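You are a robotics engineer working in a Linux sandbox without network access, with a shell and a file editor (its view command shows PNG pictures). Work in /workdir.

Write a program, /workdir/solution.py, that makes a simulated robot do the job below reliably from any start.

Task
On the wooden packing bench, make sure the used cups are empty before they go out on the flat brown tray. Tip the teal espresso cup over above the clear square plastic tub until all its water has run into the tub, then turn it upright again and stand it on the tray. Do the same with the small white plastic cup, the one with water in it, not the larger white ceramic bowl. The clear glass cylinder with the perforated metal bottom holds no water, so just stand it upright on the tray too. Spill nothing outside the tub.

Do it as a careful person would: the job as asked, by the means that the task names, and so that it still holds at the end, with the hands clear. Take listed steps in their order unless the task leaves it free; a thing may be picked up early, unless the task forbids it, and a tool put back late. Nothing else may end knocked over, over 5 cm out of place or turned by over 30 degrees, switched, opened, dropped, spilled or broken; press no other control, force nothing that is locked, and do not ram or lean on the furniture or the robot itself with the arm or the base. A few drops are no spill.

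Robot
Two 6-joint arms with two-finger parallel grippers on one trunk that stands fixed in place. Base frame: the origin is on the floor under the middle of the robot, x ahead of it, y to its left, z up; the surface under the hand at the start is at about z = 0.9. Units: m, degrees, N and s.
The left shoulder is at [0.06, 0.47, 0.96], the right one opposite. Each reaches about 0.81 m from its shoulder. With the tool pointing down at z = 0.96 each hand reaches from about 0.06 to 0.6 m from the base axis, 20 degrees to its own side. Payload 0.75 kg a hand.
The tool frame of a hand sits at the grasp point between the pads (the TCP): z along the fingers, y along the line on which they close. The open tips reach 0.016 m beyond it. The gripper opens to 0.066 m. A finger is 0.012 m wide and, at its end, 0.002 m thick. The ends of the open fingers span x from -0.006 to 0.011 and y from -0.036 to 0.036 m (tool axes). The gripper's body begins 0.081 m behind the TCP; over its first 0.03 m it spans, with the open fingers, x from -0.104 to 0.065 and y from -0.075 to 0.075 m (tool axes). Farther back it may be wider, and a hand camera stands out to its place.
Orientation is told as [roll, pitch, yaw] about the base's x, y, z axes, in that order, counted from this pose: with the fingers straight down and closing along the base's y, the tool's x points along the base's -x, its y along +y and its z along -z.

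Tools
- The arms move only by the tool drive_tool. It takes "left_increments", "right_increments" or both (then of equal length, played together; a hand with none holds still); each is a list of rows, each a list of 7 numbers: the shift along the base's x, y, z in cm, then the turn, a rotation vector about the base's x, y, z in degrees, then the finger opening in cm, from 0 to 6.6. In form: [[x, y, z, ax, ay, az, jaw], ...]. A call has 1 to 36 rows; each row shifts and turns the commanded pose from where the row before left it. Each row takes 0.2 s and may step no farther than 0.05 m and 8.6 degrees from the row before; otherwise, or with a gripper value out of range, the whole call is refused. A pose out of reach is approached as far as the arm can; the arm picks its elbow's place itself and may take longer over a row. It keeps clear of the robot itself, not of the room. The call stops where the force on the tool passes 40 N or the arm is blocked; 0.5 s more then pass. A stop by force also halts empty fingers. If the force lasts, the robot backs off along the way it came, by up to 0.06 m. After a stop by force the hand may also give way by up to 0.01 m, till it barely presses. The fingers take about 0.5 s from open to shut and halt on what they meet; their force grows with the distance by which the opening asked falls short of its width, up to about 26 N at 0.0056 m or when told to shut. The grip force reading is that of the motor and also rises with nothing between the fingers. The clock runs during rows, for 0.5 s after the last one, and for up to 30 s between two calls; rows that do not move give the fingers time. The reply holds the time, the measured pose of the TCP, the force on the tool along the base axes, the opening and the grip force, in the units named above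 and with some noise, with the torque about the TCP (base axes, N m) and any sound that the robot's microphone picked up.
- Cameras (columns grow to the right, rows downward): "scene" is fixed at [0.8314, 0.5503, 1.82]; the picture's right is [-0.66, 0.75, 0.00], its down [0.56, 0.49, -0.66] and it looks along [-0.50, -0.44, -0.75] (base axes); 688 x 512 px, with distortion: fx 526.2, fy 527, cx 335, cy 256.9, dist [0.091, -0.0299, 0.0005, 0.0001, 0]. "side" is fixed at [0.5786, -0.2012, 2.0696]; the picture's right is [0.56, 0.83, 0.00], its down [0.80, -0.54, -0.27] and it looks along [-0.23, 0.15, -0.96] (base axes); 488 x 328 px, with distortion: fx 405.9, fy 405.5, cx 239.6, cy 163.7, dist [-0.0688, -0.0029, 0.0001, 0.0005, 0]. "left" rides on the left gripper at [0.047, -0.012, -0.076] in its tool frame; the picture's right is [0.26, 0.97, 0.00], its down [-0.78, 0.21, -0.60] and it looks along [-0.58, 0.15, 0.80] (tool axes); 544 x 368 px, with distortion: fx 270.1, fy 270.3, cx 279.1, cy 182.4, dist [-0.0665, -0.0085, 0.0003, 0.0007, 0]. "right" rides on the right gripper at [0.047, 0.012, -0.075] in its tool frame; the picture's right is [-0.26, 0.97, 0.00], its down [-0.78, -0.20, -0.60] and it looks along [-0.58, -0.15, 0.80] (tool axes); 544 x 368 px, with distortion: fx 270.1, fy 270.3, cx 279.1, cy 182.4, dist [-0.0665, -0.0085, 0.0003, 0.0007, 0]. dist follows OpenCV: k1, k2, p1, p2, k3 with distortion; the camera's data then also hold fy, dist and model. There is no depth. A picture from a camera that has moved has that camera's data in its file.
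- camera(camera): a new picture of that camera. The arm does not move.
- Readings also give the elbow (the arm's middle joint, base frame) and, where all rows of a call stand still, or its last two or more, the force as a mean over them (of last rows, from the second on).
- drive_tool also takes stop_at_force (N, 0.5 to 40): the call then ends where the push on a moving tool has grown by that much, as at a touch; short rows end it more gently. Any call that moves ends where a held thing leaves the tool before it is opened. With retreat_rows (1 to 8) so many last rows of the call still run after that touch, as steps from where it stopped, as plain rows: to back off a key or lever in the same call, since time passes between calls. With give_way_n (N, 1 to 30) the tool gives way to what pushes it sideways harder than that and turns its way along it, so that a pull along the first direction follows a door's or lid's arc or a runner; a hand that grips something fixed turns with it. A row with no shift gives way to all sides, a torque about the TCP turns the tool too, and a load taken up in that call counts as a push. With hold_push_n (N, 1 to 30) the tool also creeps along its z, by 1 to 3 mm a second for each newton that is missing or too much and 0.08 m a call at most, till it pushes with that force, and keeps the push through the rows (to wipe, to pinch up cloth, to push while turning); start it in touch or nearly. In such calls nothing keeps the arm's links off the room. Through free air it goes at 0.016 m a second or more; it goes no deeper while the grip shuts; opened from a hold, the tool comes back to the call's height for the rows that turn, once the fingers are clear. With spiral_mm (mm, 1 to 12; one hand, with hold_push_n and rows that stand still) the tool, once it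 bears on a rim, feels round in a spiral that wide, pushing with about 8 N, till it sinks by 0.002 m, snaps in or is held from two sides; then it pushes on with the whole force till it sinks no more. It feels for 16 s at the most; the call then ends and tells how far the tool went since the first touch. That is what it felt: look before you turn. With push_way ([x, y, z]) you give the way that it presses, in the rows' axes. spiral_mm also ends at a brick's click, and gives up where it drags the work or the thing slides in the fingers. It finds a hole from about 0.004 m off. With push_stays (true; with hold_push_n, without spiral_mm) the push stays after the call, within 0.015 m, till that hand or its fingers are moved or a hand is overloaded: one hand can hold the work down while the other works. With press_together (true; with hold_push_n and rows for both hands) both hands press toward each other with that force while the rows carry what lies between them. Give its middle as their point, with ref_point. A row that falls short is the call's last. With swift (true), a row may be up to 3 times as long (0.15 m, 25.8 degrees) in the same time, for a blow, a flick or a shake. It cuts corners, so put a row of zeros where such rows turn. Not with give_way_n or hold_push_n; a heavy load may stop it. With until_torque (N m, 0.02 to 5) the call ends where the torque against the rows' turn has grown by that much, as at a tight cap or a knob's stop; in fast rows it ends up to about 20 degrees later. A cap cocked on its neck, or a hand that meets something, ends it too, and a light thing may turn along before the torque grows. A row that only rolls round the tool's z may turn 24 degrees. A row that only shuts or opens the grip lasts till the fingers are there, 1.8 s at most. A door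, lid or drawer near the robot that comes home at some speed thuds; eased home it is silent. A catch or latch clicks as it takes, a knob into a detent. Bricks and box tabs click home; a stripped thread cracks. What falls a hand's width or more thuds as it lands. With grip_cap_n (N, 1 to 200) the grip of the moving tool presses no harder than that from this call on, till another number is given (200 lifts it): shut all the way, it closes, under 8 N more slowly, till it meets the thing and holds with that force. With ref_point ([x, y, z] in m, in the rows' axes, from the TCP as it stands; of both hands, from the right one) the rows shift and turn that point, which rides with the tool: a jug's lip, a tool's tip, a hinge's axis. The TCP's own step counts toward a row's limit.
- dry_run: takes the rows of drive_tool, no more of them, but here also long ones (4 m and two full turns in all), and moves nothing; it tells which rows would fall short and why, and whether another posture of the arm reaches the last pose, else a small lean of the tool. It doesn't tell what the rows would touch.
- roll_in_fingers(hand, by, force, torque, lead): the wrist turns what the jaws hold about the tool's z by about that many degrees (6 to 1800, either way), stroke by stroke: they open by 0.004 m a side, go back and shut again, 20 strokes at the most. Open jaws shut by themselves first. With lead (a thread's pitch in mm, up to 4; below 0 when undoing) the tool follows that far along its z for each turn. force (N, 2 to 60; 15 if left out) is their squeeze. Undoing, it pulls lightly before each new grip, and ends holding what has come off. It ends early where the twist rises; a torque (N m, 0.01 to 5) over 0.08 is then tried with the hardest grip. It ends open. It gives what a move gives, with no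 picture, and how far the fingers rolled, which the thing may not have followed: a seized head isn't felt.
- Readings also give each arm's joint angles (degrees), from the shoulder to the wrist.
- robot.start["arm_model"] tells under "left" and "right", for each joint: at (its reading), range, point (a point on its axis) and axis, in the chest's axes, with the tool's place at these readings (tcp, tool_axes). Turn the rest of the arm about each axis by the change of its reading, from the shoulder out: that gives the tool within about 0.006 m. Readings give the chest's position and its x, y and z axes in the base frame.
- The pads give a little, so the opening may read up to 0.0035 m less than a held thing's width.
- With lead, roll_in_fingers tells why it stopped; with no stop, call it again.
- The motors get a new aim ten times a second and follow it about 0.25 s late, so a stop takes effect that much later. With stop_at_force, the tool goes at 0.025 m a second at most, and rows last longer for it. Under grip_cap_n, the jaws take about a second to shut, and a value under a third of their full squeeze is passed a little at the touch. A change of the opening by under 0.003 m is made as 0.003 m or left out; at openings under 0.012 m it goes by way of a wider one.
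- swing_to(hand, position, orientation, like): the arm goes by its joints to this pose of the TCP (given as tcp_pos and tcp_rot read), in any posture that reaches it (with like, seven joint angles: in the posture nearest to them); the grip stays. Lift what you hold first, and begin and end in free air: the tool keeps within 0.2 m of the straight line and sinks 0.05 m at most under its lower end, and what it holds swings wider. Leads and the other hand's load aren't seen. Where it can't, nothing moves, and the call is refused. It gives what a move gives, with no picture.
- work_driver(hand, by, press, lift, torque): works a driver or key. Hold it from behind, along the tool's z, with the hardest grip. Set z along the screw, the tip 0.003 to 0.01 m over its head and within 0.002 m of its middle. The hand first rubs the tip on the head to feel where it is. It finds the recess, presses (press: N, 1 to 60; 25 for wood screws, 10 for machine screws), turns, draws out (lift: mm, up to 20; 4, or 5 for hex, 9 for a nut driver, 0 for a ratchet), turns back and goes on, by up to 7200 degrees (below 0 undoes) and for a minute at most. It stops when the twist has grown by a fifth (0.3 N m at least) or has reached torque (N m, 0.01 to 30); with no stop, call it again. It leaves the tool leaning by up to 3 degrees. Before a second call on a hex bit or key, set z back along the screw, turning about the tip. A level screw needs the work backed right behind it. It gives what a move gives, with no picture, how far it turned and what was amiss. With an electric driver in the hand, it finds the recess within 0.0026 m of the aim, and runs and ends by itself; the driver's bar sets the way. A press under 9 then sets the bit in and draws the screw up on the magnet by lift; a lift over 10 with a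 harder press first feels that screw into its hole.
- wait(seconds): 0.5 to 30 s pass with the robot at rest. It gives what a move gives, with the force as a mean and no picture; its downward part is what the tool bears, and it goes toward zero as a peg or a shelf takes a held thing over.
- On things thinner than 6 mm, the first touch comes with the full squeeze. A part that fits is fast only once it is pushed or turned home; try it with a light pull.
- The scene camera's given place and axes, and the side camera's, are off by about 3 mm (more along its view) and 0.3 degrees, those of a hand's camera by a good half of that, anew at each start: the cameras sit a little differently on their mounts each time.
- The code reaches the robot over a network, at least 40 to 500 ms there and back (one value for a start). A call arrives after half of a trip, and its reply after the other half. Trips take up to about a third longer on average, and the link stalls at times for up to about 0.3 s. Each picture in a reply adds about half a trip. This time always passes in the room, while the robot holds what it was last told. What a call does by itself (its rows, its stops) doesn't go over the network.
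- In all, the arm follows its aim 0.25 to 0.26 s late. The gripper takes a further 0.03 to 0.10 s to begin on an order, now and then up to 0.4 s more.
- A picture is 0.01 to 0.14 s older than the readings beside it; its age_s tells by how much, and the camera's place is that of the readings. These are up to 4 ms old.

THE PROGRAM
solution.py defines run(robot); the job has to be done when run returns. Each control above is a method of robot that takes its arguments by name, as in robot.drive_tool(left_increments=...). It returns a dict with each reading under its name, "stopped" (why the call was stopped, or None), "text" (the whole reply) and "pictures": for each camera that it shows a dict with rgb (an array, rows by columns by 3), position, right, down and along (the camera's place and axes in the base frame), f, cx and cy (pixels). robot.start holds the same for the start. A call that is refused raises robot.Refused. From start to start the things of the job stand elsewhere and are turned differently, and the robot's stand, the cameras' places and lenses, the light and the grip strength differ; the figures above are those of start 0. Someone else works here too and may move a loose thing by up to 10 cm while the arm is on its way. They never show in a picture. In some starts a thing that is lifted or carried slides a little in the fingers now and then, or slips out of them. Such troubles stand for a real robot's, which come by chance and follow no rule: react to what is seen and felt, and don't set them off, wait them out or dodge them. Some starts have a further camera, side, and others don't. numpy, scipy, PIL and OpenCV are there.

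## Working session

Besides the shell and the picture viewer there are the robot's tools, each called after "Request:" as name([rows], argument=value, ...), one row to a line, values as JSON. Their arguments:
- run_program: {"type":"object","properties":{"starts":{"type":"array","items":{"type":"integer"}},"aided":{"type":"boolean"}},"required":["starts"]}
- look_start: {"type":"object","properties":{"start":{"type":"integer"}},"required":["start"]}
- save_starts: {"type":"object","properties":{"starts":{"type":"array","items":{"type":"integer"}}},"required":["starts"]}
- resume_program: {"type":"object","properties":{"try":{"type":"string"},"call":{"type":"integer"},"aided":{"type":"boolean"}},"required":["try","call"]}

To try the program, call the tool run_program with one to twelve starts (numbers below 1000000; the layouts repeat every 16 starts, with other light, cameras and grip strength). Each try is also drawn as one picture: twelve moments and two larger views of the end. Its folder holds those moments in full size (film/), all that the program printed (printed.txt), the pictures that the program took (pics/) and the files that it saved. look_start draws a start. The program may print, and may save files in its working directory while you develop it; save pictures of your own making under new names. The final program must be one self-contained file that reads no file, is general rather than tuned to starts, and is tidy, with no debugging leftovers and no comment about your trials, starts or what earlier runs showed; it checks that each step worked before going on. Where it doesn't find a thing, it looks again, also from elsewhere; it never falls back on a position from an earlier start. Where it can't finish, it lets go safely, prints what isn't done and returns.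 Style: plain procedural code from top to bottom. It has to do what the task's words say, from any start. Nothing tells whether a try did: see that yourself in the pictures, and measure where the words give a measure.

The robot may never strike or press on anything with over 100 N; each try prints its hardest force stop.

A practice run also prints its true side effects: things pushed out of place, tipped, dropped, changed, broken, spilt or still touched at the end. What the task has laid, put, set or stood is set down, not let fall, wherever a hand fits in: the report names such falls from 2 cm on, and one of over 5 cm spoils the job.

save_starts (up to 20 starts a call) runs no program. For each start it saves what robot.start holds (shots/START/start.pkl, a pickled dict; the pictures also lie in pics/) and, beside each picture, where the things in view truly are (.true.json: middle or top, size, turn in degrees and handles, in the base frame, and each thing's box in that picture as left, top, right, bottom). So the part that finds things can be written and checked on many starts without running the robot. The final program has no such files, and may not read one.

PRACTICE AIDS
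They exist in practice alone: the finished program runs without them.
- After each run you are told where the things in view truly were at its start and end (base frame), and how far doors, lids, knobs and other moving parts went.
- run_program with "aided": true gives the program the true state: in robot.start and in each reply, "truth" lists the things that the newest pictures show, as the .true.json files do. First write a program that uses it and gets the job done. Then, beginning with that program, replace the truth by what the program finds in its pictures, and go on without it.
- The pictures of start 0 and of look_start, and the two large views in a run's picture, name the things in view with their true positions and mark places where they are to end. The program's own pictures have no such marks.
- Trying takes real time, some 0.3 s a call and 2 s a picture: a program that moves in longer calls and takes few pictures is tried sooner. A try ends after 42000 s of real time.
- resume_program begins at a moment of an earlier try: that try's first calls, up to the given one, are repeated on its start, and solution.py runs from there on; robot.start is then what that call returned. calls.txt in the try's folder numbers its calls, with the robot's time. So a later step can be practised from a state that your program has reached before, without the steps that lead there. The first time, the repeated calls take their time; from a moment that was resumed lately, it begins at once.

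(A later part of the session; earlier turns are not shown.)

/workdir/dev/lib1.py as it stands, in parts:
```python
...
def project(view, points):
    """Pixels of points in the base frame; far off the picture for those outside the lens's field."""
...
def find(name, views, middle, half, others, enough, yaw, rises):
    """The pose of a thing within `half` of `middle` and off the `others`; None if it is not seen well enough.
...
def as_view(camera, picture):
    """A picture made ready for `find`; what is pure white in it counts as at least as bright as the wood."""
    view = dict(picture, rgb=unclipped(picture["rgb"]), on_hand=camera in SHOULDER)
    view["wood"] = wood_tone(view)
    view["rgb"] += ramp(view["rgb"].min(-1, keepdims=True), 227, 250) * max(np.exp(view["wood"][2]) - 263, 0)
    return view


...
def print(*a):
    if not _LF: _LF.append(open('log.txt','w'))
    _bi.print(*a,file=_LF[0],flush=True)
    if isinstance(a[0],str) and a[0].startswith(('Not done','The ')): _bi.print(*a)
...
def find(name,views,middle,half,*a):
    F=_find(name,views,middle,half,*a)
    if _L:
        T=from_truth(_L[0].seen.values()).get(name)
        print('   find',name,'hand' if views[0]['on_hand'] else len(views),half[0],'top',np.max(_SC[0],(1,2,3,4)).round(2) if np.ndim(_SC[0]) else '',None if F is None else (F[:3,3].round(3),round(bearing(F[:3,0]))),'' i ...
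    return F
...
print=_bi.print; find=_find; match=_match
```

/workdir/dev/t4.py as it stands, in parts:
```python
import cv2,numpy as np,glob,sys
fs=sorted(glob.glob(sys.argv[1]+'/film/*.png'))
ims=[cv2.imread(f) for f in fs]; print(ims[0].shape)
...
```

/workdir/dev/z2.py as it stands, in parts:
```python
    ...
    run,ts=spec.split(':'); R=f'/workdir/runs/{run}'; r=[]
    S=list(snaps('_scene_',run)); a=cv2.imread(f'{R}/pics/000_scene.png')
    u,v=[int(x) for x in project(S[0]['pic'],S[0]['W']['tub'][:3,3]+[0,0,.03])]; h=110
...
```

Request:
run_program(starts=[300,301,302,303,304,305,306,307,308,309,310,311], aided=false)

```text
start 300: the program ran to its end; ended at 66 s after 33 calls; force stops 0; side effects: none; picture: runs/027_start300/film.png
truly, at the start (base frame, m): espresso cup middle [0.292, -0.433, 0.928], turned -10.0 degrees; food tub middle [0.39, -0.2, 0.947], turned 90.0 degrees; serving tray middle [0.38, 0.07, 0.908], turned 90.0 degrees; powder measure middle [0.43, -0.377, 0.923], turned -69.0 degrees; grounds cylinder middle [0.335, 0.354, 0.942], turned -47.0 degrees; passed stamp middle [0.55, -0.475, 0.935], turned -90.0 degrees; decaf stamp middle [0.55, -0.4, 0.935], turned -90.0 degrees; bench brush middle [0.55, 0.42, 0.907], turned -82.0 degrees; cupping bowl middle [0.58, 0.61, 0.931], turned -90.0 degrees; probe thermometer middle [0.549, 0.193, 0.909], turned -100.0 degrees; ink pad middle [0.67, -0.52, 0.908], turned -90.0 degrees; cupping bowl middle [0.58, 0.715, 0.931], turned -90.0 degrees; index card middle [0.58, -0.24, 0.901], turned -87.0 degrees
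truly, at the end (base frame, m): espresso cup middle [0.437, -0.013, 0.932], turned -27.0 degrees; food tub middle [0.39, -0.2, 0.947], turned 90.0 degrees; serving tray middle [0.382, 0.072, 0.908], turned 90.0 degrees; powder measure middle [0.321, -0.02, 0.927], turned -65.0 degrees; grounds cylinder middle [0.343, 0.16, 0.946], turned -74.0 degrees; passed stamp middle [0.55, -0.475, 0.935], turned -90.0 degrees; decaf stamp middle [0.55, -0.4, 0.935], turned -90.0 degrees; bench brush middle [0.55, 0.42, 0.907], turned -82.0 degrees; cupping bowl middle [0.58, 0.61, 0.931], turned -90.0 degrees; probe thermometer middle [0.549, 0.193, 0.909], turned -100.0 degrees; cupping bowl middle [0.58, 0.715, 0.931], turned -90.0 degrees; ink pad middle [0.67, -0.52, 0.908], turned -90.0 degrees; index card middle [0.58, -0.24, 0.901], turned -87.0 degrees
truly, parts that move: kitchen scale tare button slides from 0 (shut) to 2 (open) mm: -0 at the start, -0 to -0 on the way, -0 at the end

start 301: the program ran to its end; ended at 78 s after 33 calls; force stops 0; side effects: none; picture: runs/027_start301/film.png
truly, at the start (base frame, m): espresso cup middle [0.413, -0.466, 0.928], turned 96.0 degrees; food tub middle [0.49, -0.3, 0.947], turned 90.0 degrees; serving tray middle [0.48, -0.03, 0.908], turned 90.0 degrees; powder measure middle [0.554, -0.538, 0.923], turned -55.0 degrees; grounds cylinder middle [0.435, 0.224, 0.942], turned 162.0 degrees; decaf stamp middle [0.65, -0.5, 0.935], turned -90.0 degrees; passed stamp middle [0.65, -0.575, 0.935], turned -90.0 degrees; cupping bowl middle [0.68, 0.51, 0.931], turned -90.0 degrees
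truly, at the end (base frame, m): espresso cup middle [0.432, -0.038, 0.932], turned 144.0 degrees; food tub middle [0.49, -0.3, 0.947], turned 90.0 degrees; serving tray middle [0.48, -0.03, 0.908], turned 90.0 degrees; powder measure middle [0.405, -0.142, 0.927], turned 10.0 degrees; grounds cylinder middle [0.409, 0.081, 0.946], turned 120.0 degrees; decaf stamp middle [0.65, -0.5, 0.935], turned -90.0 degrees; passed stamp middle [0.65, -0.575, 0.935], turned -90.0 degrees
truly, parts that move: print key slides from 0 (shut) to 3 (open) mm: -0 at the start, -0 to -0 on the way, -0 at the end; kitchen scale tare button slides from 0 (shut) to 2 (open) mm: -0 at the start, -0 to -0 on the way, -0 at the end

start 302: the program ran to its end; ended at 68 s after 33 calls; force stops 0; side effects: none; picture: runs/027_start302/film.png
truly, at the start (base frame, m): espresso cup middle [0.393, -0.419, 0.928], turned -27.0 degrees; food tub middle [0.428, -0.277, 0.947], turned 179.0 degrees; serving tray middle [0.43, 0.02, 0.908], turned 90.0 degrees; powder measure middle [0.505, -0.482, 0.923], turned -79.0 degrees; grounds cylinder middle [0.422, 0.311, 0.942], turned 40.0 degrees; decaf stamp middle [0.6, -0.45, 0.935], turned -90.0 degrees; passed stamp middle [0.6, -0.525, 0.935], turned -90.0 degrees; bench brush middle [0.6, 0.37, 0.907], turned -82.0 degrees; cupping bowl middle [0.63, 0.56, 0.931], turned -90.0 degrees; cupping bowl middle [0.63, 0.665, 0.931], turned -90.0 degrees
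truly, at the end (base frame, m): espresso cup middle [0.481, -0.081, 0.932], turned -41.0 degrees; food tub middle [0.428, -0.277, 0.947], turned 179.0 degrees; serving tray middle [0.431, 0.021, 0.908], turned 90.0 degrees; powder measure middle [0.361, -0.078, 0.927], turned -27.0 degrees; grounds cylinder middle [0.38, 0.111, 0.946], turned 29.0 degrees; decaf stamp middle [0.6, -0.45, 0.935], turned -90.0 degrees; passed stamp middle [0.6, -0.525, 0.935], turned -90.0 degrees; bench brush middle [0.6, 0.37, 0.907], turned -82.0 degrees; cupping bowl middle [0.63, 0.56, 0.931], turned -90.0 degrees; cupping bowl middle [0.63, 0.665, 0.931], turned -90.0 degrees
truly, parts that move: kitchen scale tare button slides from 0 (shut) to 2 (open) mm: -0 at the start, -0 to -0 on the way, -0 at the end; print key slides from 0 (shut) to 3 (open) mm: -0 at the start, -0 to -0 on the way, -0 at the end

start 303: the program ran to its end; ended at 66 s after 33 calls; force stops 0; side effects: none; picture: runs/027_start303/film.png
truly, at the start (base frame, m): espresso cup middle [0.387, -0.414, 0.928], turned 143.0 degrees; food tub middle [0.458, -0.153, 0.947], turned -177.0 degrees; serving tray middle [0.4, 0.199, 0.908], turned -91.0 degrees; powder measure middle [0.459, -0.276, 0.923], turned 1.0 degrees; grounds cylinder middle [0.355, 0.458, 0.942], turned -17.0 degrees; passed stamp middle [0.6, -0.425, 0.935], turned -90.0 degrees; bench brush middle [0.6, 0.47, 0.907], turned -82.0 degrees; decaf stamp middle [0.6, -0.35, 0.935], turned -90.0 degrees; probe thermometer middle [0.599, 0.243, 0.909], turned -100.0 degrees; cupping bowl middle [0.63, 0.66, 0.931], turned -90.0 degrees
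truly, at the end (base frame, m): espresso cup middle [0.438, 0.086, 0.932], turned -97.0 degrees; food tub middle [0.458, -0.153, 0.947], turned -177.0 degrees; serving tray middle [0.401, 0.201, 0.908], turned -91.0 degrees; powder measure middle [0.329, 0.083, 0.927], turned -20.0 degrees; grounds cylinder middle [0.347, 0.296, 0.946], turned -29.0 degrees; passed stamp middle [0.6, -0.425, 0.935], turned -90.0 degrees; bench brush middle [0.6, 0.47, 0.907], turned -82.0 degrees; decaf stamp middle [0.6, -0.35, 0.935], turned -90.0 degrees; probe thermometer middle [0.599, 0.243, 0.909], turned -100.0 degrees; cupping bowl middle [0.63, 0.66, 0.931], turned -90.0 degrees

start 304: the program ran to its end; ended at 68 s after 33 calls; force stops 0; side effects: none; picture: runs/027_start304/film.png
truly, at the start (base frame, m): espresso cup middle [0.282, -0.254, 0.928], turned 96.0 degrees; food tub middle [0.463, -0.11, 0.947], turned 90.0 degrees; serving tray middle [0.38, 0.17, 0.908], turned 90.0 degrees; powder measure middle [0.402, -0.35, 0.923], turned -29.0 degrees; grounds cylinder middle [0.41, 0.53, 0.942], turned 100.0 degrees; passed stamp middle [0.55, -0.375, 0.935], turned -90.0 degrees; bench brush middle [0.55, 0.52, 0.907], turned -82.0 degrees; probe thermometer middle [0.549, 0.293, 0.909], turned -100.0 degrees; decaf stamp middle [0.55, -0.3, 0.935], turned -90.0 degrees; cupping bowl middle [0.58, 0.71, 0.931], turned -90.0 degrees; ink pad middle [0.67, -0.42, 0.908], turned -90.0 degrees
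truly, at the end (base frame, m): espresso cup middle [0.415, 0.056, 0.932], turned -125.0 degrees; food tub middle [0.463, -0.11, 0.947], turned 90.0 degrees; serving tray middle [0.38, 0.17, 0.908], turned 90.0 degrees; powder measure middle [0.302, 0.076, 0.927], turned 30.0 degrees; grounds cylinder middle [0.337, 0.265, 0.946], turned 70.0 degrees; bench brush middle [0.55, 0.52, 0.907], turned -82.0 degrees; passed stamp middle [0.55, -0.375, 0.935], turned -90.0 degrees; probe thermometer middle [0.549, 0.293, 0.909], turned -100.0 degrees; decaf stamp middle [0.55, -0.3, 0.935], turned -90.0 degrees; cupping bowl middle [0.58, 0.71, 0.931], turned -90.0 degrees; ink pad middle [0.67, -0.42, 0.908], turned -90.0 degrees
truly, parts that move: kitchen scale tare button slides from 0 (shut) to 2 (open) mm: -0 at the start, -0 to -0 on the way, -0 at the end

start 305: the program ran to its end; ended at 69 s after 34 calls; force stops 0; side effects: none; picture: runs/027_start305/film.png
truly, at the start (base frame, m): espresso cup middle [0.513, -0.496, 0.928], turned -80.0 degrees; food tub middle [0.546, -0.265, 0.947], turned 90.0 degrees; serving tray middle [0.48, 0.02, 0.908], turned 90.0 degrees; powder measure middle [0.518, -0.396, 0.923], turned 5.0 degrees; grounds cylinder middle [0.46, 0.374, 0.942], turned 91.0 degrees; decaf stamp middle [0.65, -0.45, 0.935], turned -90.0 degrees; passed stamp middle [0.65, -0.525, 0.935], turned -90.0 degrees; bench brush middle [0.65, 0.37, 0.907], turned -82.0 degrees
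truly, at the end (base frame, m): espresso cup middle [0.525, -0.1, 0.932], turned -79.0 degrees; food tub middle [0.546, -0.265, 0.947], turned 90.0 degrees; serving tray middle [0.48, 0.02, 0.908], turned 90.0 degrees; powder measure middle [0.415, -0.092, 0.927], turned 19.0 degrees; grounds cylinder middle [0.433, 0.104, 0.946], turned 48.0 degrees; decaf stamp middle [0.65, -0.45, 0.935], turned -90.0 degrees; passed stamp middle [0.65, -0.525, 0.935], turned -90.0 degrees; bench brush middle [0.65, 0.37, 0.907], turned -82.0 degrees; cupping bowl middle [0.68, 0.56, 0.931], turned -90.0 degrees

start 306: the program ran to its end; ended at 75 s after 37 calls; force stops 0; side effects: none; picture: runs/027_start306/film.png
truly, at the start (base frame, m): espresso cup middle [0.391, -0.442, 0.928], turned -6.0 degrees; food tub middle [0.449, -0.272, 0.947], turned -67.0 degrees; serving tray middle [0.43, 0.02, 0.908], turned 90.0 degrees; powder measure middle [0.5, -0.427, 0.923], turned -168.0 degrees; grounds cylinder middle [0.511, 0.283, 0.942], turned 1.0 degrees; decaf stamp middle [0.6, -0.45, 0.935], turned -90.0 degrees; passed stamp middle [0.6, -0.525, 0.935], turned -90.0 degrees; bench brush middle [0.6, 0.37, 0.907], turned -82.0 degrees; cupping bowl middle [0.63, 0.56, 0.931], turned -90.0 degrees; cupping bowl middle [0.63, 0.665, 0.931], turned -90.0 degrees
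truly, at the end (base frame, m): espresso cup middle [0.483, -0.095, 0.932], turned -50.0 degrees; food tub middle [0.449, -0.272, 0.947], turned -67.0 degrees; serving tray middle [0.432, 0.022, 0.908], turned 90.0 degrees; powder measure middle [0.377, -0.078, 0.927], turned 178.0 degrees; grounds cylinder middle [0.392, 0.121, 0.946], turned -53.0 degrees; decaf stamp middle [0.6, -0.45, 0.935], turned -90.0 degrees; passed stamp middle [0.6, -0.525, 0.935], turned -90.0 degrees; bench brush middle [0.6, 0.37, 0.907], turned -82.0 degrees; cupping bowl middle [0.63, 0.56, 0.931], turned -90.0 degrees
truly, parts that move: kitchen scale tare button slides from 0 (shut) to 2 (open) mm: -0 at the start, -0 to -0 on the way, -0 at the end; grinder crank turns from 0 (shut) to 360 (open) degrees: -0 at the start, -0 to -0 on the way, -0 at the end

start 307: the program ran to its end; ended at 65 s after 33 calls; force stops 0; side effects: none; picture: runs/027_start307/film.png
truly, at the start (base frame, m): espresso cup middle [0.439, -0.403, 0.928], turned 72.0 degrees; food tub middle [0.49, -0.2, 0.947], turned 90.0 degrees; serving tray middle [0.48, 0.07, 0.908], turned 90.0 degrees; powder measure middle [0.577, -0.453, 0.923], turned 19.0 degrees; grounds cylinder middle [0.419, 0.402, 0.942], turned 69.0 degrees; passed stamp middle [0.65, -0.475, 0.935], turned -90.0 degrees; decaf stamp middle [0.65, -0.4, 0.935], turned -90.0 degrees; bench brush middle [0.65, 0.42, 0.907], turned -82.0 degrees
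truly, at the end (base frame, m): espresso cup middle [0.389, 0.055, 0.932], turned 142.0 degrees; food tub middle [0.49, -0.2, 0.947], turned 90.0 degrees; serving tray middle [0.481, 0.071, 0.908], turned 90.0 degrees; powder measure middle [0.403, -0.047, 0.927], turned 70.0 degrees; grounds cylinder middle [0.445, 0.158, 0.946], turned 35.0 degrees; passed stamp middle [0.65, -0.475, 0.935], turned -90.0 degrees; decaf stamp middle [0.65, -0.4, 0.935], turned -90.0 degrees; bench brush middle [0.65, 0.42, 0.907], turned -82.0 degrees
truly, parts that move: kitchen scale tare button slides from 0 (shut) to 2 (open) mm: -0 at the start, -0 to -0 on the way, -0 at the end; print key slides from 0 (shut) to 3 (open) mm: -0 at the start, -0 to -0 on the way, -0 at the end

start 308: the program ran to its end; ended at 64 s after 34 calls; force stops 0; side effects: none; picture: runs/027_start308/film.png
truly, at the start (base frame, m): espresso cup middle [0.395, -0.461, 0.928], turned 162.0 degrees; food tub middle [0.55, -0.274, 0.947], turned 4.0 degrees; serving tray middle [0.48, 0.02, 0.908], turned 90.0 degrees; powder measure middle [0.575, -0.488, 0.923], turned 25.0 degrees; grounds cylinder middle [0.496, 0.275, 0.942], turned 43.0 degrees; decaf stamp middle [0.65, -0.45, 0.935], turned -90.0 degrees; passed stamp middle [0.65, -0.525, 0.935], turned -90.0 degrees; bench brush middle [0.65, 0.37, 0.907], turned -82.0 degrees
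truly, at the end (base frame, m): espresso cup middle [0.404, 0.03, 0.932], turned -169.0 degrees; food tub middle [0.55, -0.274, 0.947], turned 4.0 degrees; serving tray middle [0.481, 0.021, 0.908], turned 90.0 degrees; powder measure middle [0.42, -0.088, 0.927], turned 54.0 degrees; grounds cylinder middle [0.425, 0.124, 0.946], turned 22.0 degrees; decaf stamp middle [0.65, -0.45, 0.935], turned -90.0 degrees; passed stamp middle [0.65, -0.525, 0.935], turned -90.0 degrees; bench brush middle [0.65, 0.37, 0.907], turned -82.0 degrees; cupping bowl middle [0.68, 0.56, 0.931], turned -90.0 degrees
truly, parts that move: print key slides from 0 (shut) to 3 (open) mm: -0 at the start, -0 to -0 on the way, -0 at the end; kitchen scale tare button slides from 0 (shut) to 2 (open) mm: -0 at the start, -0 to -0 on the way, -0 at the end

start 309: the program ran to its end; ended at 81 s after 35 calls; force stops 0; side effects: none; picture: runs/027_start309/film.png
truly, at the start (base frame, m): espresso cup middle [0.361, -0.454, 0.928], turned 34.0 degrees; food tub middle [0.489, -0.282, 0.947], turned -4.0 degrees; serving tray middle [0.43, 0.02, 0.908], turned 90.0 degrees; powder measure middle [0.518, -0.495, 0.923], turned 158.0 degrees; grounds cylinder middle [0.386, 0.358, 0.942], turned -4.0 degrees; decaf stamp middle [0.6, -0.45, 0.935], turned -90.0 degrees; passed stamp middle [0.6, -0.525, 0.935], turned -90.0 degrees; bench brush middle [0.6, 0.37, 0.907], turned -82.0 degrees; cupping bowl middle [0.63, 0.56, 0.931], turned -90.0 degrees; cupping bowl middle [0.63, 0.665, 0.931], turned -90.0 degrees
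truly, at the end (base frame, m): espresso cup middle [0.382, 0.008, 0.932], turned 160.0 degrees; food tub middle [0.489, -0.282, 0.947], turned -4.0 degrees; serving tray middle [0.43, 0.02, 0.908], turned 90.0 degrees; powder measure middle [0.367, -0.101, 0.927], turned -145.0 degrees; grounds cylinder middle [0.388, 0.117, 0.946], turned -35.0 degrees; decaf stamp middle [0.6, -0.45, 0.935], turned -90.0 degrees; passed stamp middle [0.6, -0.525, 0.935], turned -90.0 degrees; bench brush middle [0.6, 0.37, 0.907], turned -82.0 degrees; cupping bowl middle [0.63, 0.56, 0.931], turned -90.0 degrees
truly, parts that move: kitchen scale tare button slides from 0 (shut) to 2 (open) mm: -0 at the start, -0 to -0 on the way, -0 at the end; print key slides from 0 (shut) to 3 (open) mm: -0 at the start, -0 to -0 on the way, -0 at the end

start 310: the program ran to its end; ended at 64 s after 33 calls; force stops 0; side effects: none; picture: runs/027_start310/film.png
truly, at the start (base frame, m): espresso cup middle [0.32, -0.52, 0.928], turned -57.0 degrees; food tub middle [0.417, -0.261, 0.947], turned 176.0 degrees; serving tray middle [0.38, 0.02, 0.908], turned 90.0 degrees; powder measure middle [0.428, -0.481, 0.923], turned 53.0 degrees; grounds cylinder middle [0.307, 0.405, 0.942], turned -126.0 degrees; decaf stamp middle [0.55, -0.45, 0.935], turned -90.0 degrees; passed stamp middle [0.55, -0.525, 0.935], turned -90.0 degrees; bench brush middle [0.55, 0.37, 0.907], turned -82.0 degrees; cupping bowl middle [0.58, 0.56, 0.931], turned -90.0 degrees; cupping bowl middle [0.58, 0.665, 0.931], turned -90.0 degrees; index card middle [0.58, -0.29, 0.901], turned -87.0 degrees; ink pad middle [0.67, -0.57, 0.908], turned -90.0 degrees
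truly, at the end (base frame, m): espresso cup middle [0.422, -0.089, 0.932], turned -46.0 degrees; food tub middle [0.417, -0.261, 0.947], turned 176.0 degrees; serving tray middle [0.381, 0.021, 0.908], turned 90.0 degrees; powder measure middle [0.311, -0.077, 0.927], turned 119.0 degrees; grounds cylinder middle [0.332, 0.111, 0.946], turned -159.0 degrees; decaf stamp middle [0.55, -0.45, 0.935], turned -90.0 degrees; passed stamp middle [0.55, -0.525, 0.935], turned -90.0 degrees; bench brush middle [0.55, 0.37, 0.907], turned -82.0 degrees; cupping bowl middle [0.58, 0.56, 0.931], turned -90.0 degrees; cupping bowl middle [0.58, 0.665, 0.931], turned -90.0 degrees; index card middle [0.58, -0.29, 0.901], turned -87.0 degrees; ink pad middle [0.67, -0.57, 0.908], turned -90.0 degrees; probe thermometer middle [0.549, 0.143, 0.909], turned -100.0 degrees
truly, parts that move: kitchen scale tare button slides from 0 (shut) to 2 (open) mm: -0 at the start, -0 to -0 on the way, -0 at the end

start 311: the program ran to its end; ended at 64 s after 33 calls; force stops 0; side effects: none; picture: runs/027_start311/film.png
truly, at the start (base frame, m): espresso cup middle [0.343, -0.276, 0.928], turned -20.0 degrees; food tub middle [0.439, -0.067, 0.947], turned 88.0 degrees; serving tray middle [0.43, 0.22, 0.908], turned 90.0 degrees; powder measure middle [0.487, -0.229, 0.923], turned 68.0 degrees; grounds cylinder middle [0.409, 0.46, 0.942], turned -154.0 degrees; bench brush middle [0.6, 0.57, 0.907], turned -82.0 degrees; probe thermometer middle [0.599, 0.343, 0.909], turned -100.0 degrees; passed stamp middle [0.6, -0.325, 0.935], turned -90.0 degrees; decaf stamp middle [0.6, -0.25, 0.935], turned -90.0 degrees
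truly, at the end (base frame, m): espresso cup middle [0.468, 0.132, 0.932], turned -21.0 degrees; food tub middle [0.439, -0.067, 0.947], turned 88.0 degrees; serving tray middle [0.431, 0.221, 0.908], turned 90.0 degrees; powder measure middle [0.35, 0.097, 0.927], turned 99.0 degrees; grounds cylinder middle [0.386, 0.302, 0.946], turned -171.0 degrees; bench brush middle [0.6, 0.57, 0.907], turned -82.0 degrees; probe thermometer middle [0.599, 0.343, 0.909], turned -100.0 degrees; passed stamp middle [0.6, -0.325, 0.935], turned -90.0 degrees; decaf stamp middle [0.6, -0.25, 0.935], turned -90.0 degrees
```

```bash
cd /workdir; cmp solution.py dev/clean.py && cmp solution.py runs/027_start300/solution.py && echo same; cd runs; wc -c 027*/printed.txt | tr '\n' ' '; echo; for d in 027*; do echo -n "$d "; awk '{printf "%s", ($4=="drive_tool"?"D":"c")}' $d/calls.txt; echo -n "  "; ls $d/pics | grep png | grep -v ^000 | sed 's/.*_//; s/\.png//' | cut -c1-2 | tr '\n' ' '; echo; done; cat 027_start300/pics/$(ls 027_start300/pics | grep -v ^000 | grep json | head -1) | head -c 700
```

```text
same
0 027_start300/printed.txt 0 027_start301/printed.txt 0 027_start302/printed.txt 0 027_start303/printed.txt 0 027_start304/printed.txt 0 027_start305/printed.txt 0 027_start306/printed.txt 0 027_start307/printed.txt 0 027_start308/printed.txt 0 027_start309/printed.txt 0 027_start310/printed.txt 0 027_start311/printed.txt 0 total 
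027_start300 DccDDcDDcDcDccDDcDDcDcDDcDDcDcDcc  ri sc sc sc ri ri sc sc sc ri le sc le sc si 
027_start301 DccDDcDDcDcDccDDcDDcDcDDcDDcDcDcc  ri sc sc sc ri ri sc sc sc ri le sc le sc si 
027_start302 DccDDcDDcDcDccDDcDDcDcDDcDDcDcDcc  ri sc sc sc ri ri sc sc sc ri le sc le sc si 
027_start303 DccDDcDDcDcDccDDcDDcDcDDcDDcDcDcc  ri sc sc sc ri ri sc sc sc ri le sc le sc si 
027_start304 DccDDcDDcDcDccDDcDDcDcDDcDDcDcDcc  ri sc sc sc ri ri sc sc sc ri le sc le sc si 
027_start305 DccDDcDDcDcDccDDcDDccDcDDcDDcDcDcc  ri sc sc sc ri ri sc sc sc si ri le sc le sc si 
027_start306 DccDDcDDcDcDccDDcDDcDcDDcDcDcDDcDcDcc  ri sc sc sc ri ri sc sc sc ri le le le sc le sc si 
027_start307 DccDDcDDcDcDccDDcDDcDcDDcDDcDcDcc  ri sc sc sc ri ri sc sc sc ri le sc le sc si 
027_start308 DccDDcDDcDcDccDDccDDcDcDDcDDcDcDcc  ri sc sc sc ri ri sc sc si sc ri le sc le sc si 
027_start309 DccDDcDDccDcDccDDcDDcDcDDcDDccDcDcc  ri sc sc sc si ri ri sc sc sc ri le sc si le sc si 
027_start310 DccDDcDDcDcDccDDcDDcDcDDcDDcDcDcc  ri sc sc sc ri ri sc sc sc ri le sc le sc si 
027_start311 DccDDcDDcDcDccDDcDDcDcDDcDDcDcDcc  ri sc sc sc ri ri sc sc sc ri le sc le sc si 
{"position": [0.2218, -0.5358, 1.0483], "right": [-0.9648, 0.263, -0.0085], "down": [0.0919, 0.3667, 0.9258], "along": [0.2465, 0.8924, -0.3779], "f": 270.1, "cx": 279.1, "cy": 182.4, "fy": 270.3, "dist": [-0.0665, -0.0085, 0.0003, 0.0007, 0], "model": "radial", "age_s": 0.09}
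```

View /workdir/runs/027_start306/film.png

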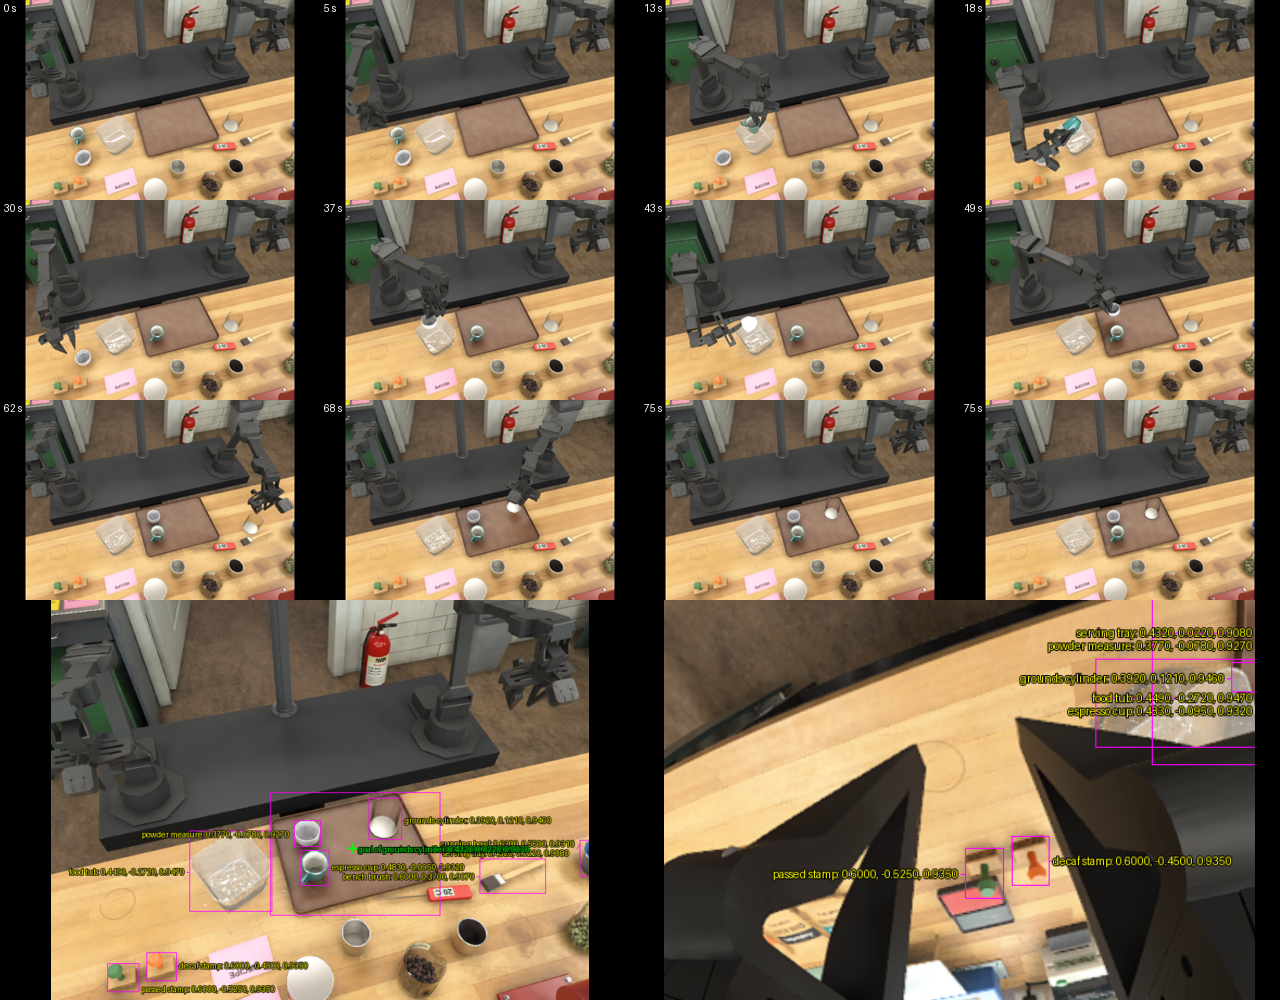

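```bash
cd /workdir/dev; cat > fin.py <<'E'
import glob,json,cv2,numpy as np
from lib1 import project
END={300:((.437,-.013),(.321,-.02)),301:((.432,-.038),(.405,-.142)),302:((.481,-.081),(.361,-.078)),303:((.438,.086),(.329,.083)),304:((.415,.056),(.302,.076)),305:((.525,-.1),(.415,-.092)),306:((.483,-.095),(.377,-.078)),307:((.389,.055),(.403,-.047)),308:((.404,.03),(.42,-.088)),309:((.382,.008),(.367,-.101)),310:((.422,-.089),(.311,-.077)),311:((.468,.132),(.35,.097))}
BEG={300:((.292,-.433),(.43,-.377)),301:((.413,-.466),(.554,-.538)),302:((.393,-.419),(.505,-.482)),303:((.387,-.414),(.459,-.276)),304:((.282,-.254),(.402,-.35)),305:((.513,-.496),(.518,-.396)),306:((.391,-.442),(.5,-.427)),307:((.439,-.403),(.577,-.453)),308:((.395,-.461),(.575,-.488)),309:((.361,-.454),(.518,-.495)),310:((.32,-.52),(.428,-.481)),311:((.343,-.276),(.487,-.229))}
rows=[]
for s in END:
    fs=[f for f in sorted(glob.glob(f'/workdir/runs/027_start{s}/pics/*_right.png')) if '/000_' not in f]; r=[]
    for f,xy,z in zip(fs,(BEG[s][0],END[s][0],BEG[s][1],END[s][1]),(.945,.95,.935,.94)):
        p={k:(np.array(v) if isinstance(v,list) else v) for k,v in json.load(open(f[:-3]+'json')).items()}
        u,v=project(p,np.array([*xy,z])); u=np.clip(u,100,444); v=np.clip(v,100,268)
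        r.append(cv2.getRectSubPix(cv2.imread(f),(200,200),(float(u),float(v))))
    r=np.hstack(r); cv2.putText(r,str(s),(4,20),0,.6,(0,255,0),2); rows.append(r)
cv2.imwrite('m1.png',np.hstack([np.vstack(rows[:6]),np.vstack(rows[6:])]))
R='/workdir/runs/027_start306/pics/'
L=[cv2.imread(f) for f in sorted(glob.glob(R+'*_left.png'))[1:4]]
S=sorted(glob.glob(R+'*_scene.png')); S=[cv2.resize(cv2.imread(f)[200:430,348:688],(544,368)) for f in (S[0],S[6],S[7])]
cv2.imwrite('m2.png',np.vstack([np.hstack(L),np.hstack(S)]))
E
python3 fin.py; sed -n 20,37p ../runs/027_start306/calls.txt | tr '\n' ';'; for f in $(ls ../runs/027_start306/pics/*_left.json | sed -n 2,4p); do cut -c1-50 $f; echo; done
```

```text
20 48.6 s camera;21 52.2 s drive_tool;22 52.4 s camera;23 55.0 s drive_tool;24 57.2 s drive_tool;25 57.4 s camera;26 59.2 s drive_tool;27 59.5 s camera;28 61.5 s drive_tool;29 61.7 s camera;30 65.0 s drive_tool;31 67.9 s drive_tool;32 68.1 s camera;33 72.0 s drive_tool;34 72.2 s camera;35 74.6 s drive_tool;36 74.8 s camera;37 75.1 s camera;{"position": [0.4449, 0.3139, 1.1038], "right": [-

{"position": [0.4511, 0.3217, 1.1014], "right": [0

{"position": [0.4829, 0.3517, 1.1011], "right": [-
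```

View /workdir/dev/m1.png

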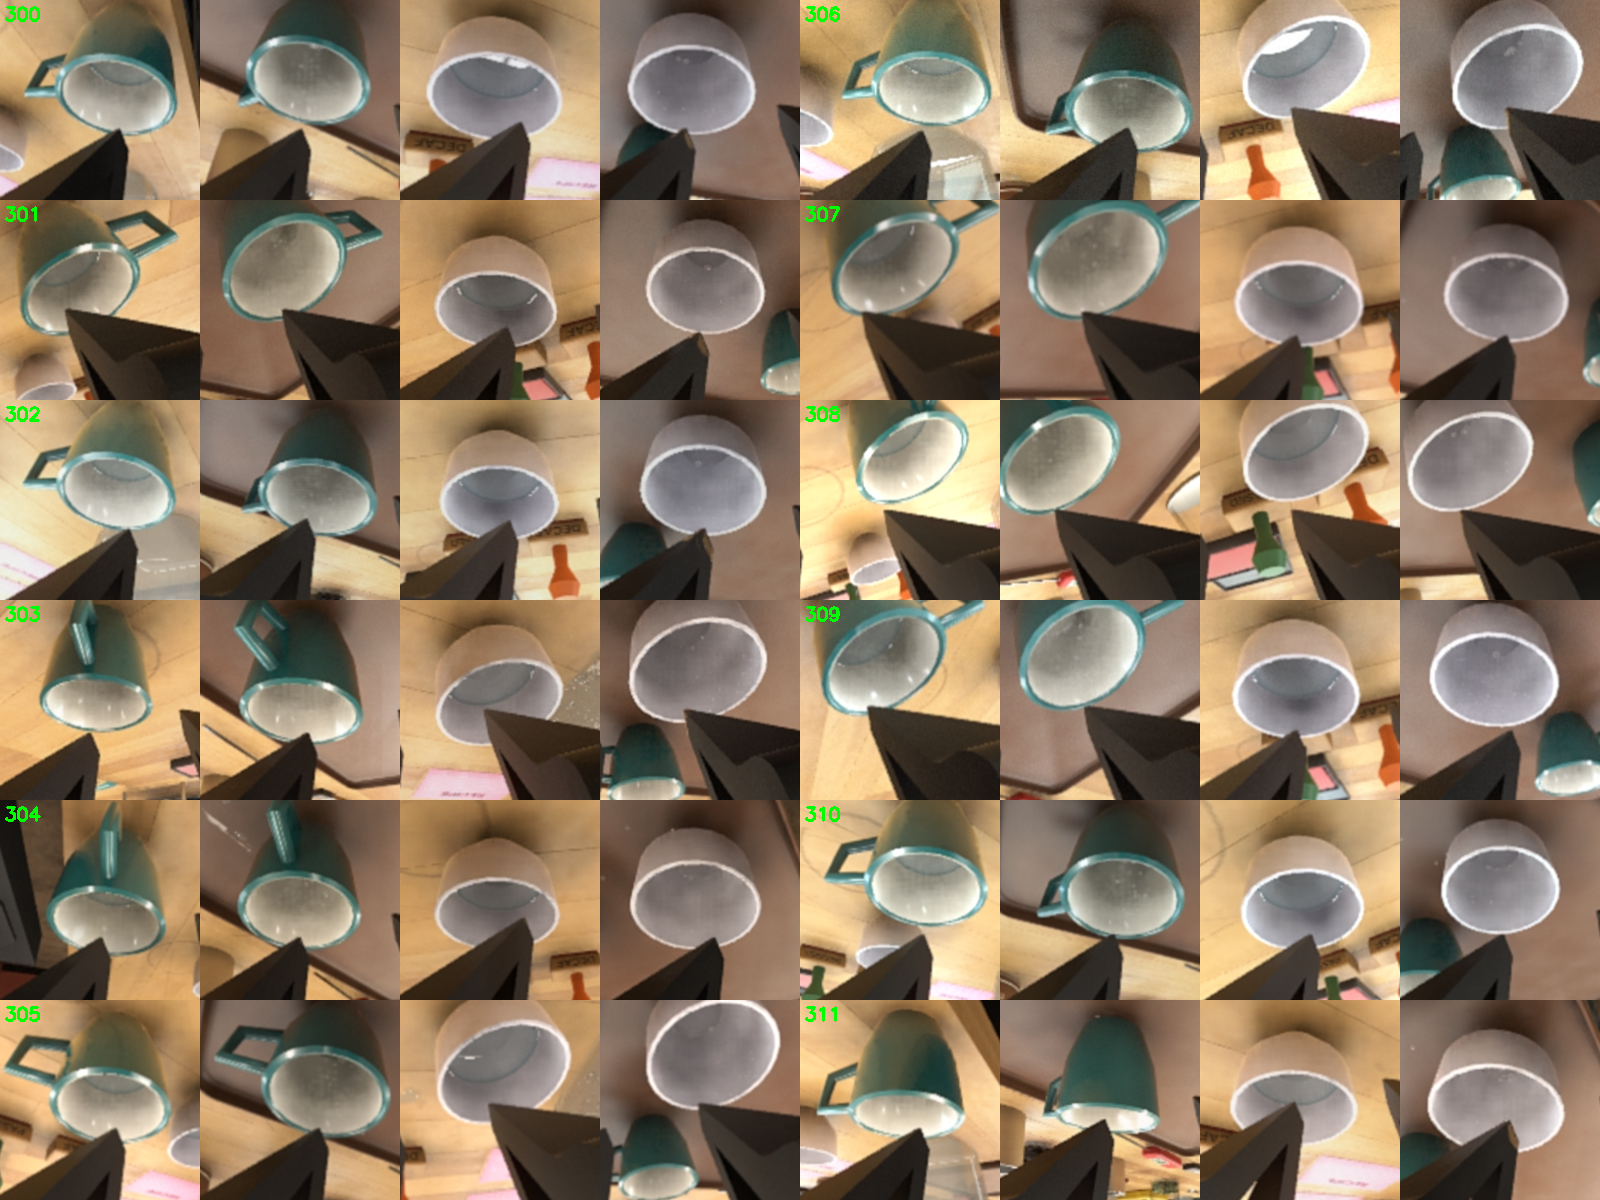

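View /workdir/dev/m2.png

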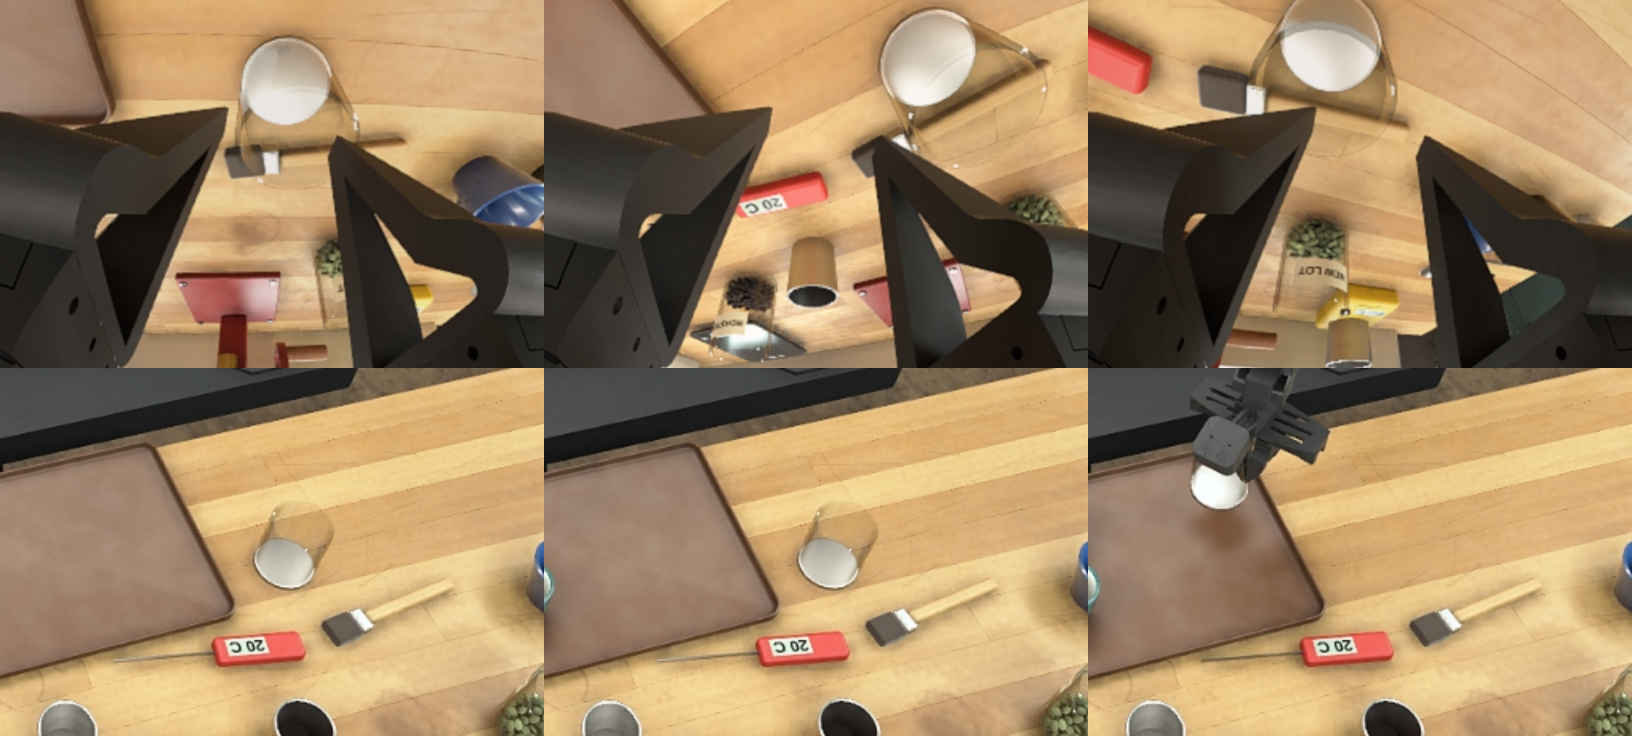

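```bash
cd /workdir/dev; cat > fin2.py <<'E'
import glob,json,cv2,numpy as np
from lib1 import *
def view(f,cam):
    p={k:(np.array(v) if isinstance(v,list) else v) for k,v in json.load(open(f[:-3]+'json')).items()}
    p['rgb']=cv2.imread(f)[...,::-1].copy(); return as_view(cam,p)
R='/workdir/runs/027_start306/'
for f in sorted(glob.glob(R+'pics/*_left.png'))[:4]:
    F=find('glass',[view(f,'left')],(.5,.3),(.1,.1),{},.85,None,(0.,)); print(f[-12:],None if F is None else F[:2,3].round(3))
v=view(R+'pics/000_scene.png','scene')
for f in sorted(glob.glob(R+'film/*.png'))[6:10]:
    w=as_view('scene',dict(v,rgb=cv2.imread(f)[...,::-1].copy())); F=find('glass',[w],(.5,.3),(.1,.1),{},.85,None,(0.,)); print(f[-10:],None if F is None else F[:2,3].round(3))
rows=[]
for s,tub,cup in((303,(.458,-.153),(.438,.086)),(311,(.439,-.067),(.468,.132)),(304,(.463,-.11),(.415,.056))):
    R=f'/workdir/runs/027_start{s}/'; p=view(R+'pics/000_scene.png','scene'); r=[]
    u,w=project(p,np.array([*tub,.98]))
    for f in sorted(glob.glob(R+'film/*.png'))[2:5]+sorted(glob.glob(R+'film/*.png'))[-1:]:
        im=cv2.resize(cv2.getRectSubPix(cv2.imread(f),(200,200),(float(u)+30,float(w))),(330,330),interpolation=cv2.INTER_CUBIC); cv2.putText(im,f'{s} {f[-7:-4]}',(4,20),0,.6,(0,255,0),2); r.append(im)
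    f=sorted(glob.glob(R+'pics/*_scene.png'))[-1]; u,w=project(p,np.array([*cup,.945]))
    r.append(cv2.resize(cv2.getRectSubPix(cv2.imread(f),(70,70),(float(u),float(w))),(330,330),interpolation=cv2.INTER_CUBIC))
    rows.append(np.hstack(r))
cv2.imwrite('m1.png',np.vstack(rows))
ims=[]
for s in range(300,312):
    im=cv2.resize(cv2.imread(sorted(glob.glob(f'/workdir/runs/027_start{s}/film/*.png'))[-1]),(400,298),interpolation=cv2.INTER_AREA); cv2.putText(im,str(s),(4,20),0,.6,(0,255,0),2); ims.append(im)
cv2.imwrite('m2.png',np.vstack([np.hstack(ims[i:i+4]) for i in(0,4,8)]))
E
python3 fin2.py
```

```text
000_left.png None
033_left.png [0.532 0.325]
035_left.png [0.555 0.36 ]
038_left.png [0.552 0.36 ]
06_43s.png None
07_49s.png None
08_62s.png None
09_68s.png None
```

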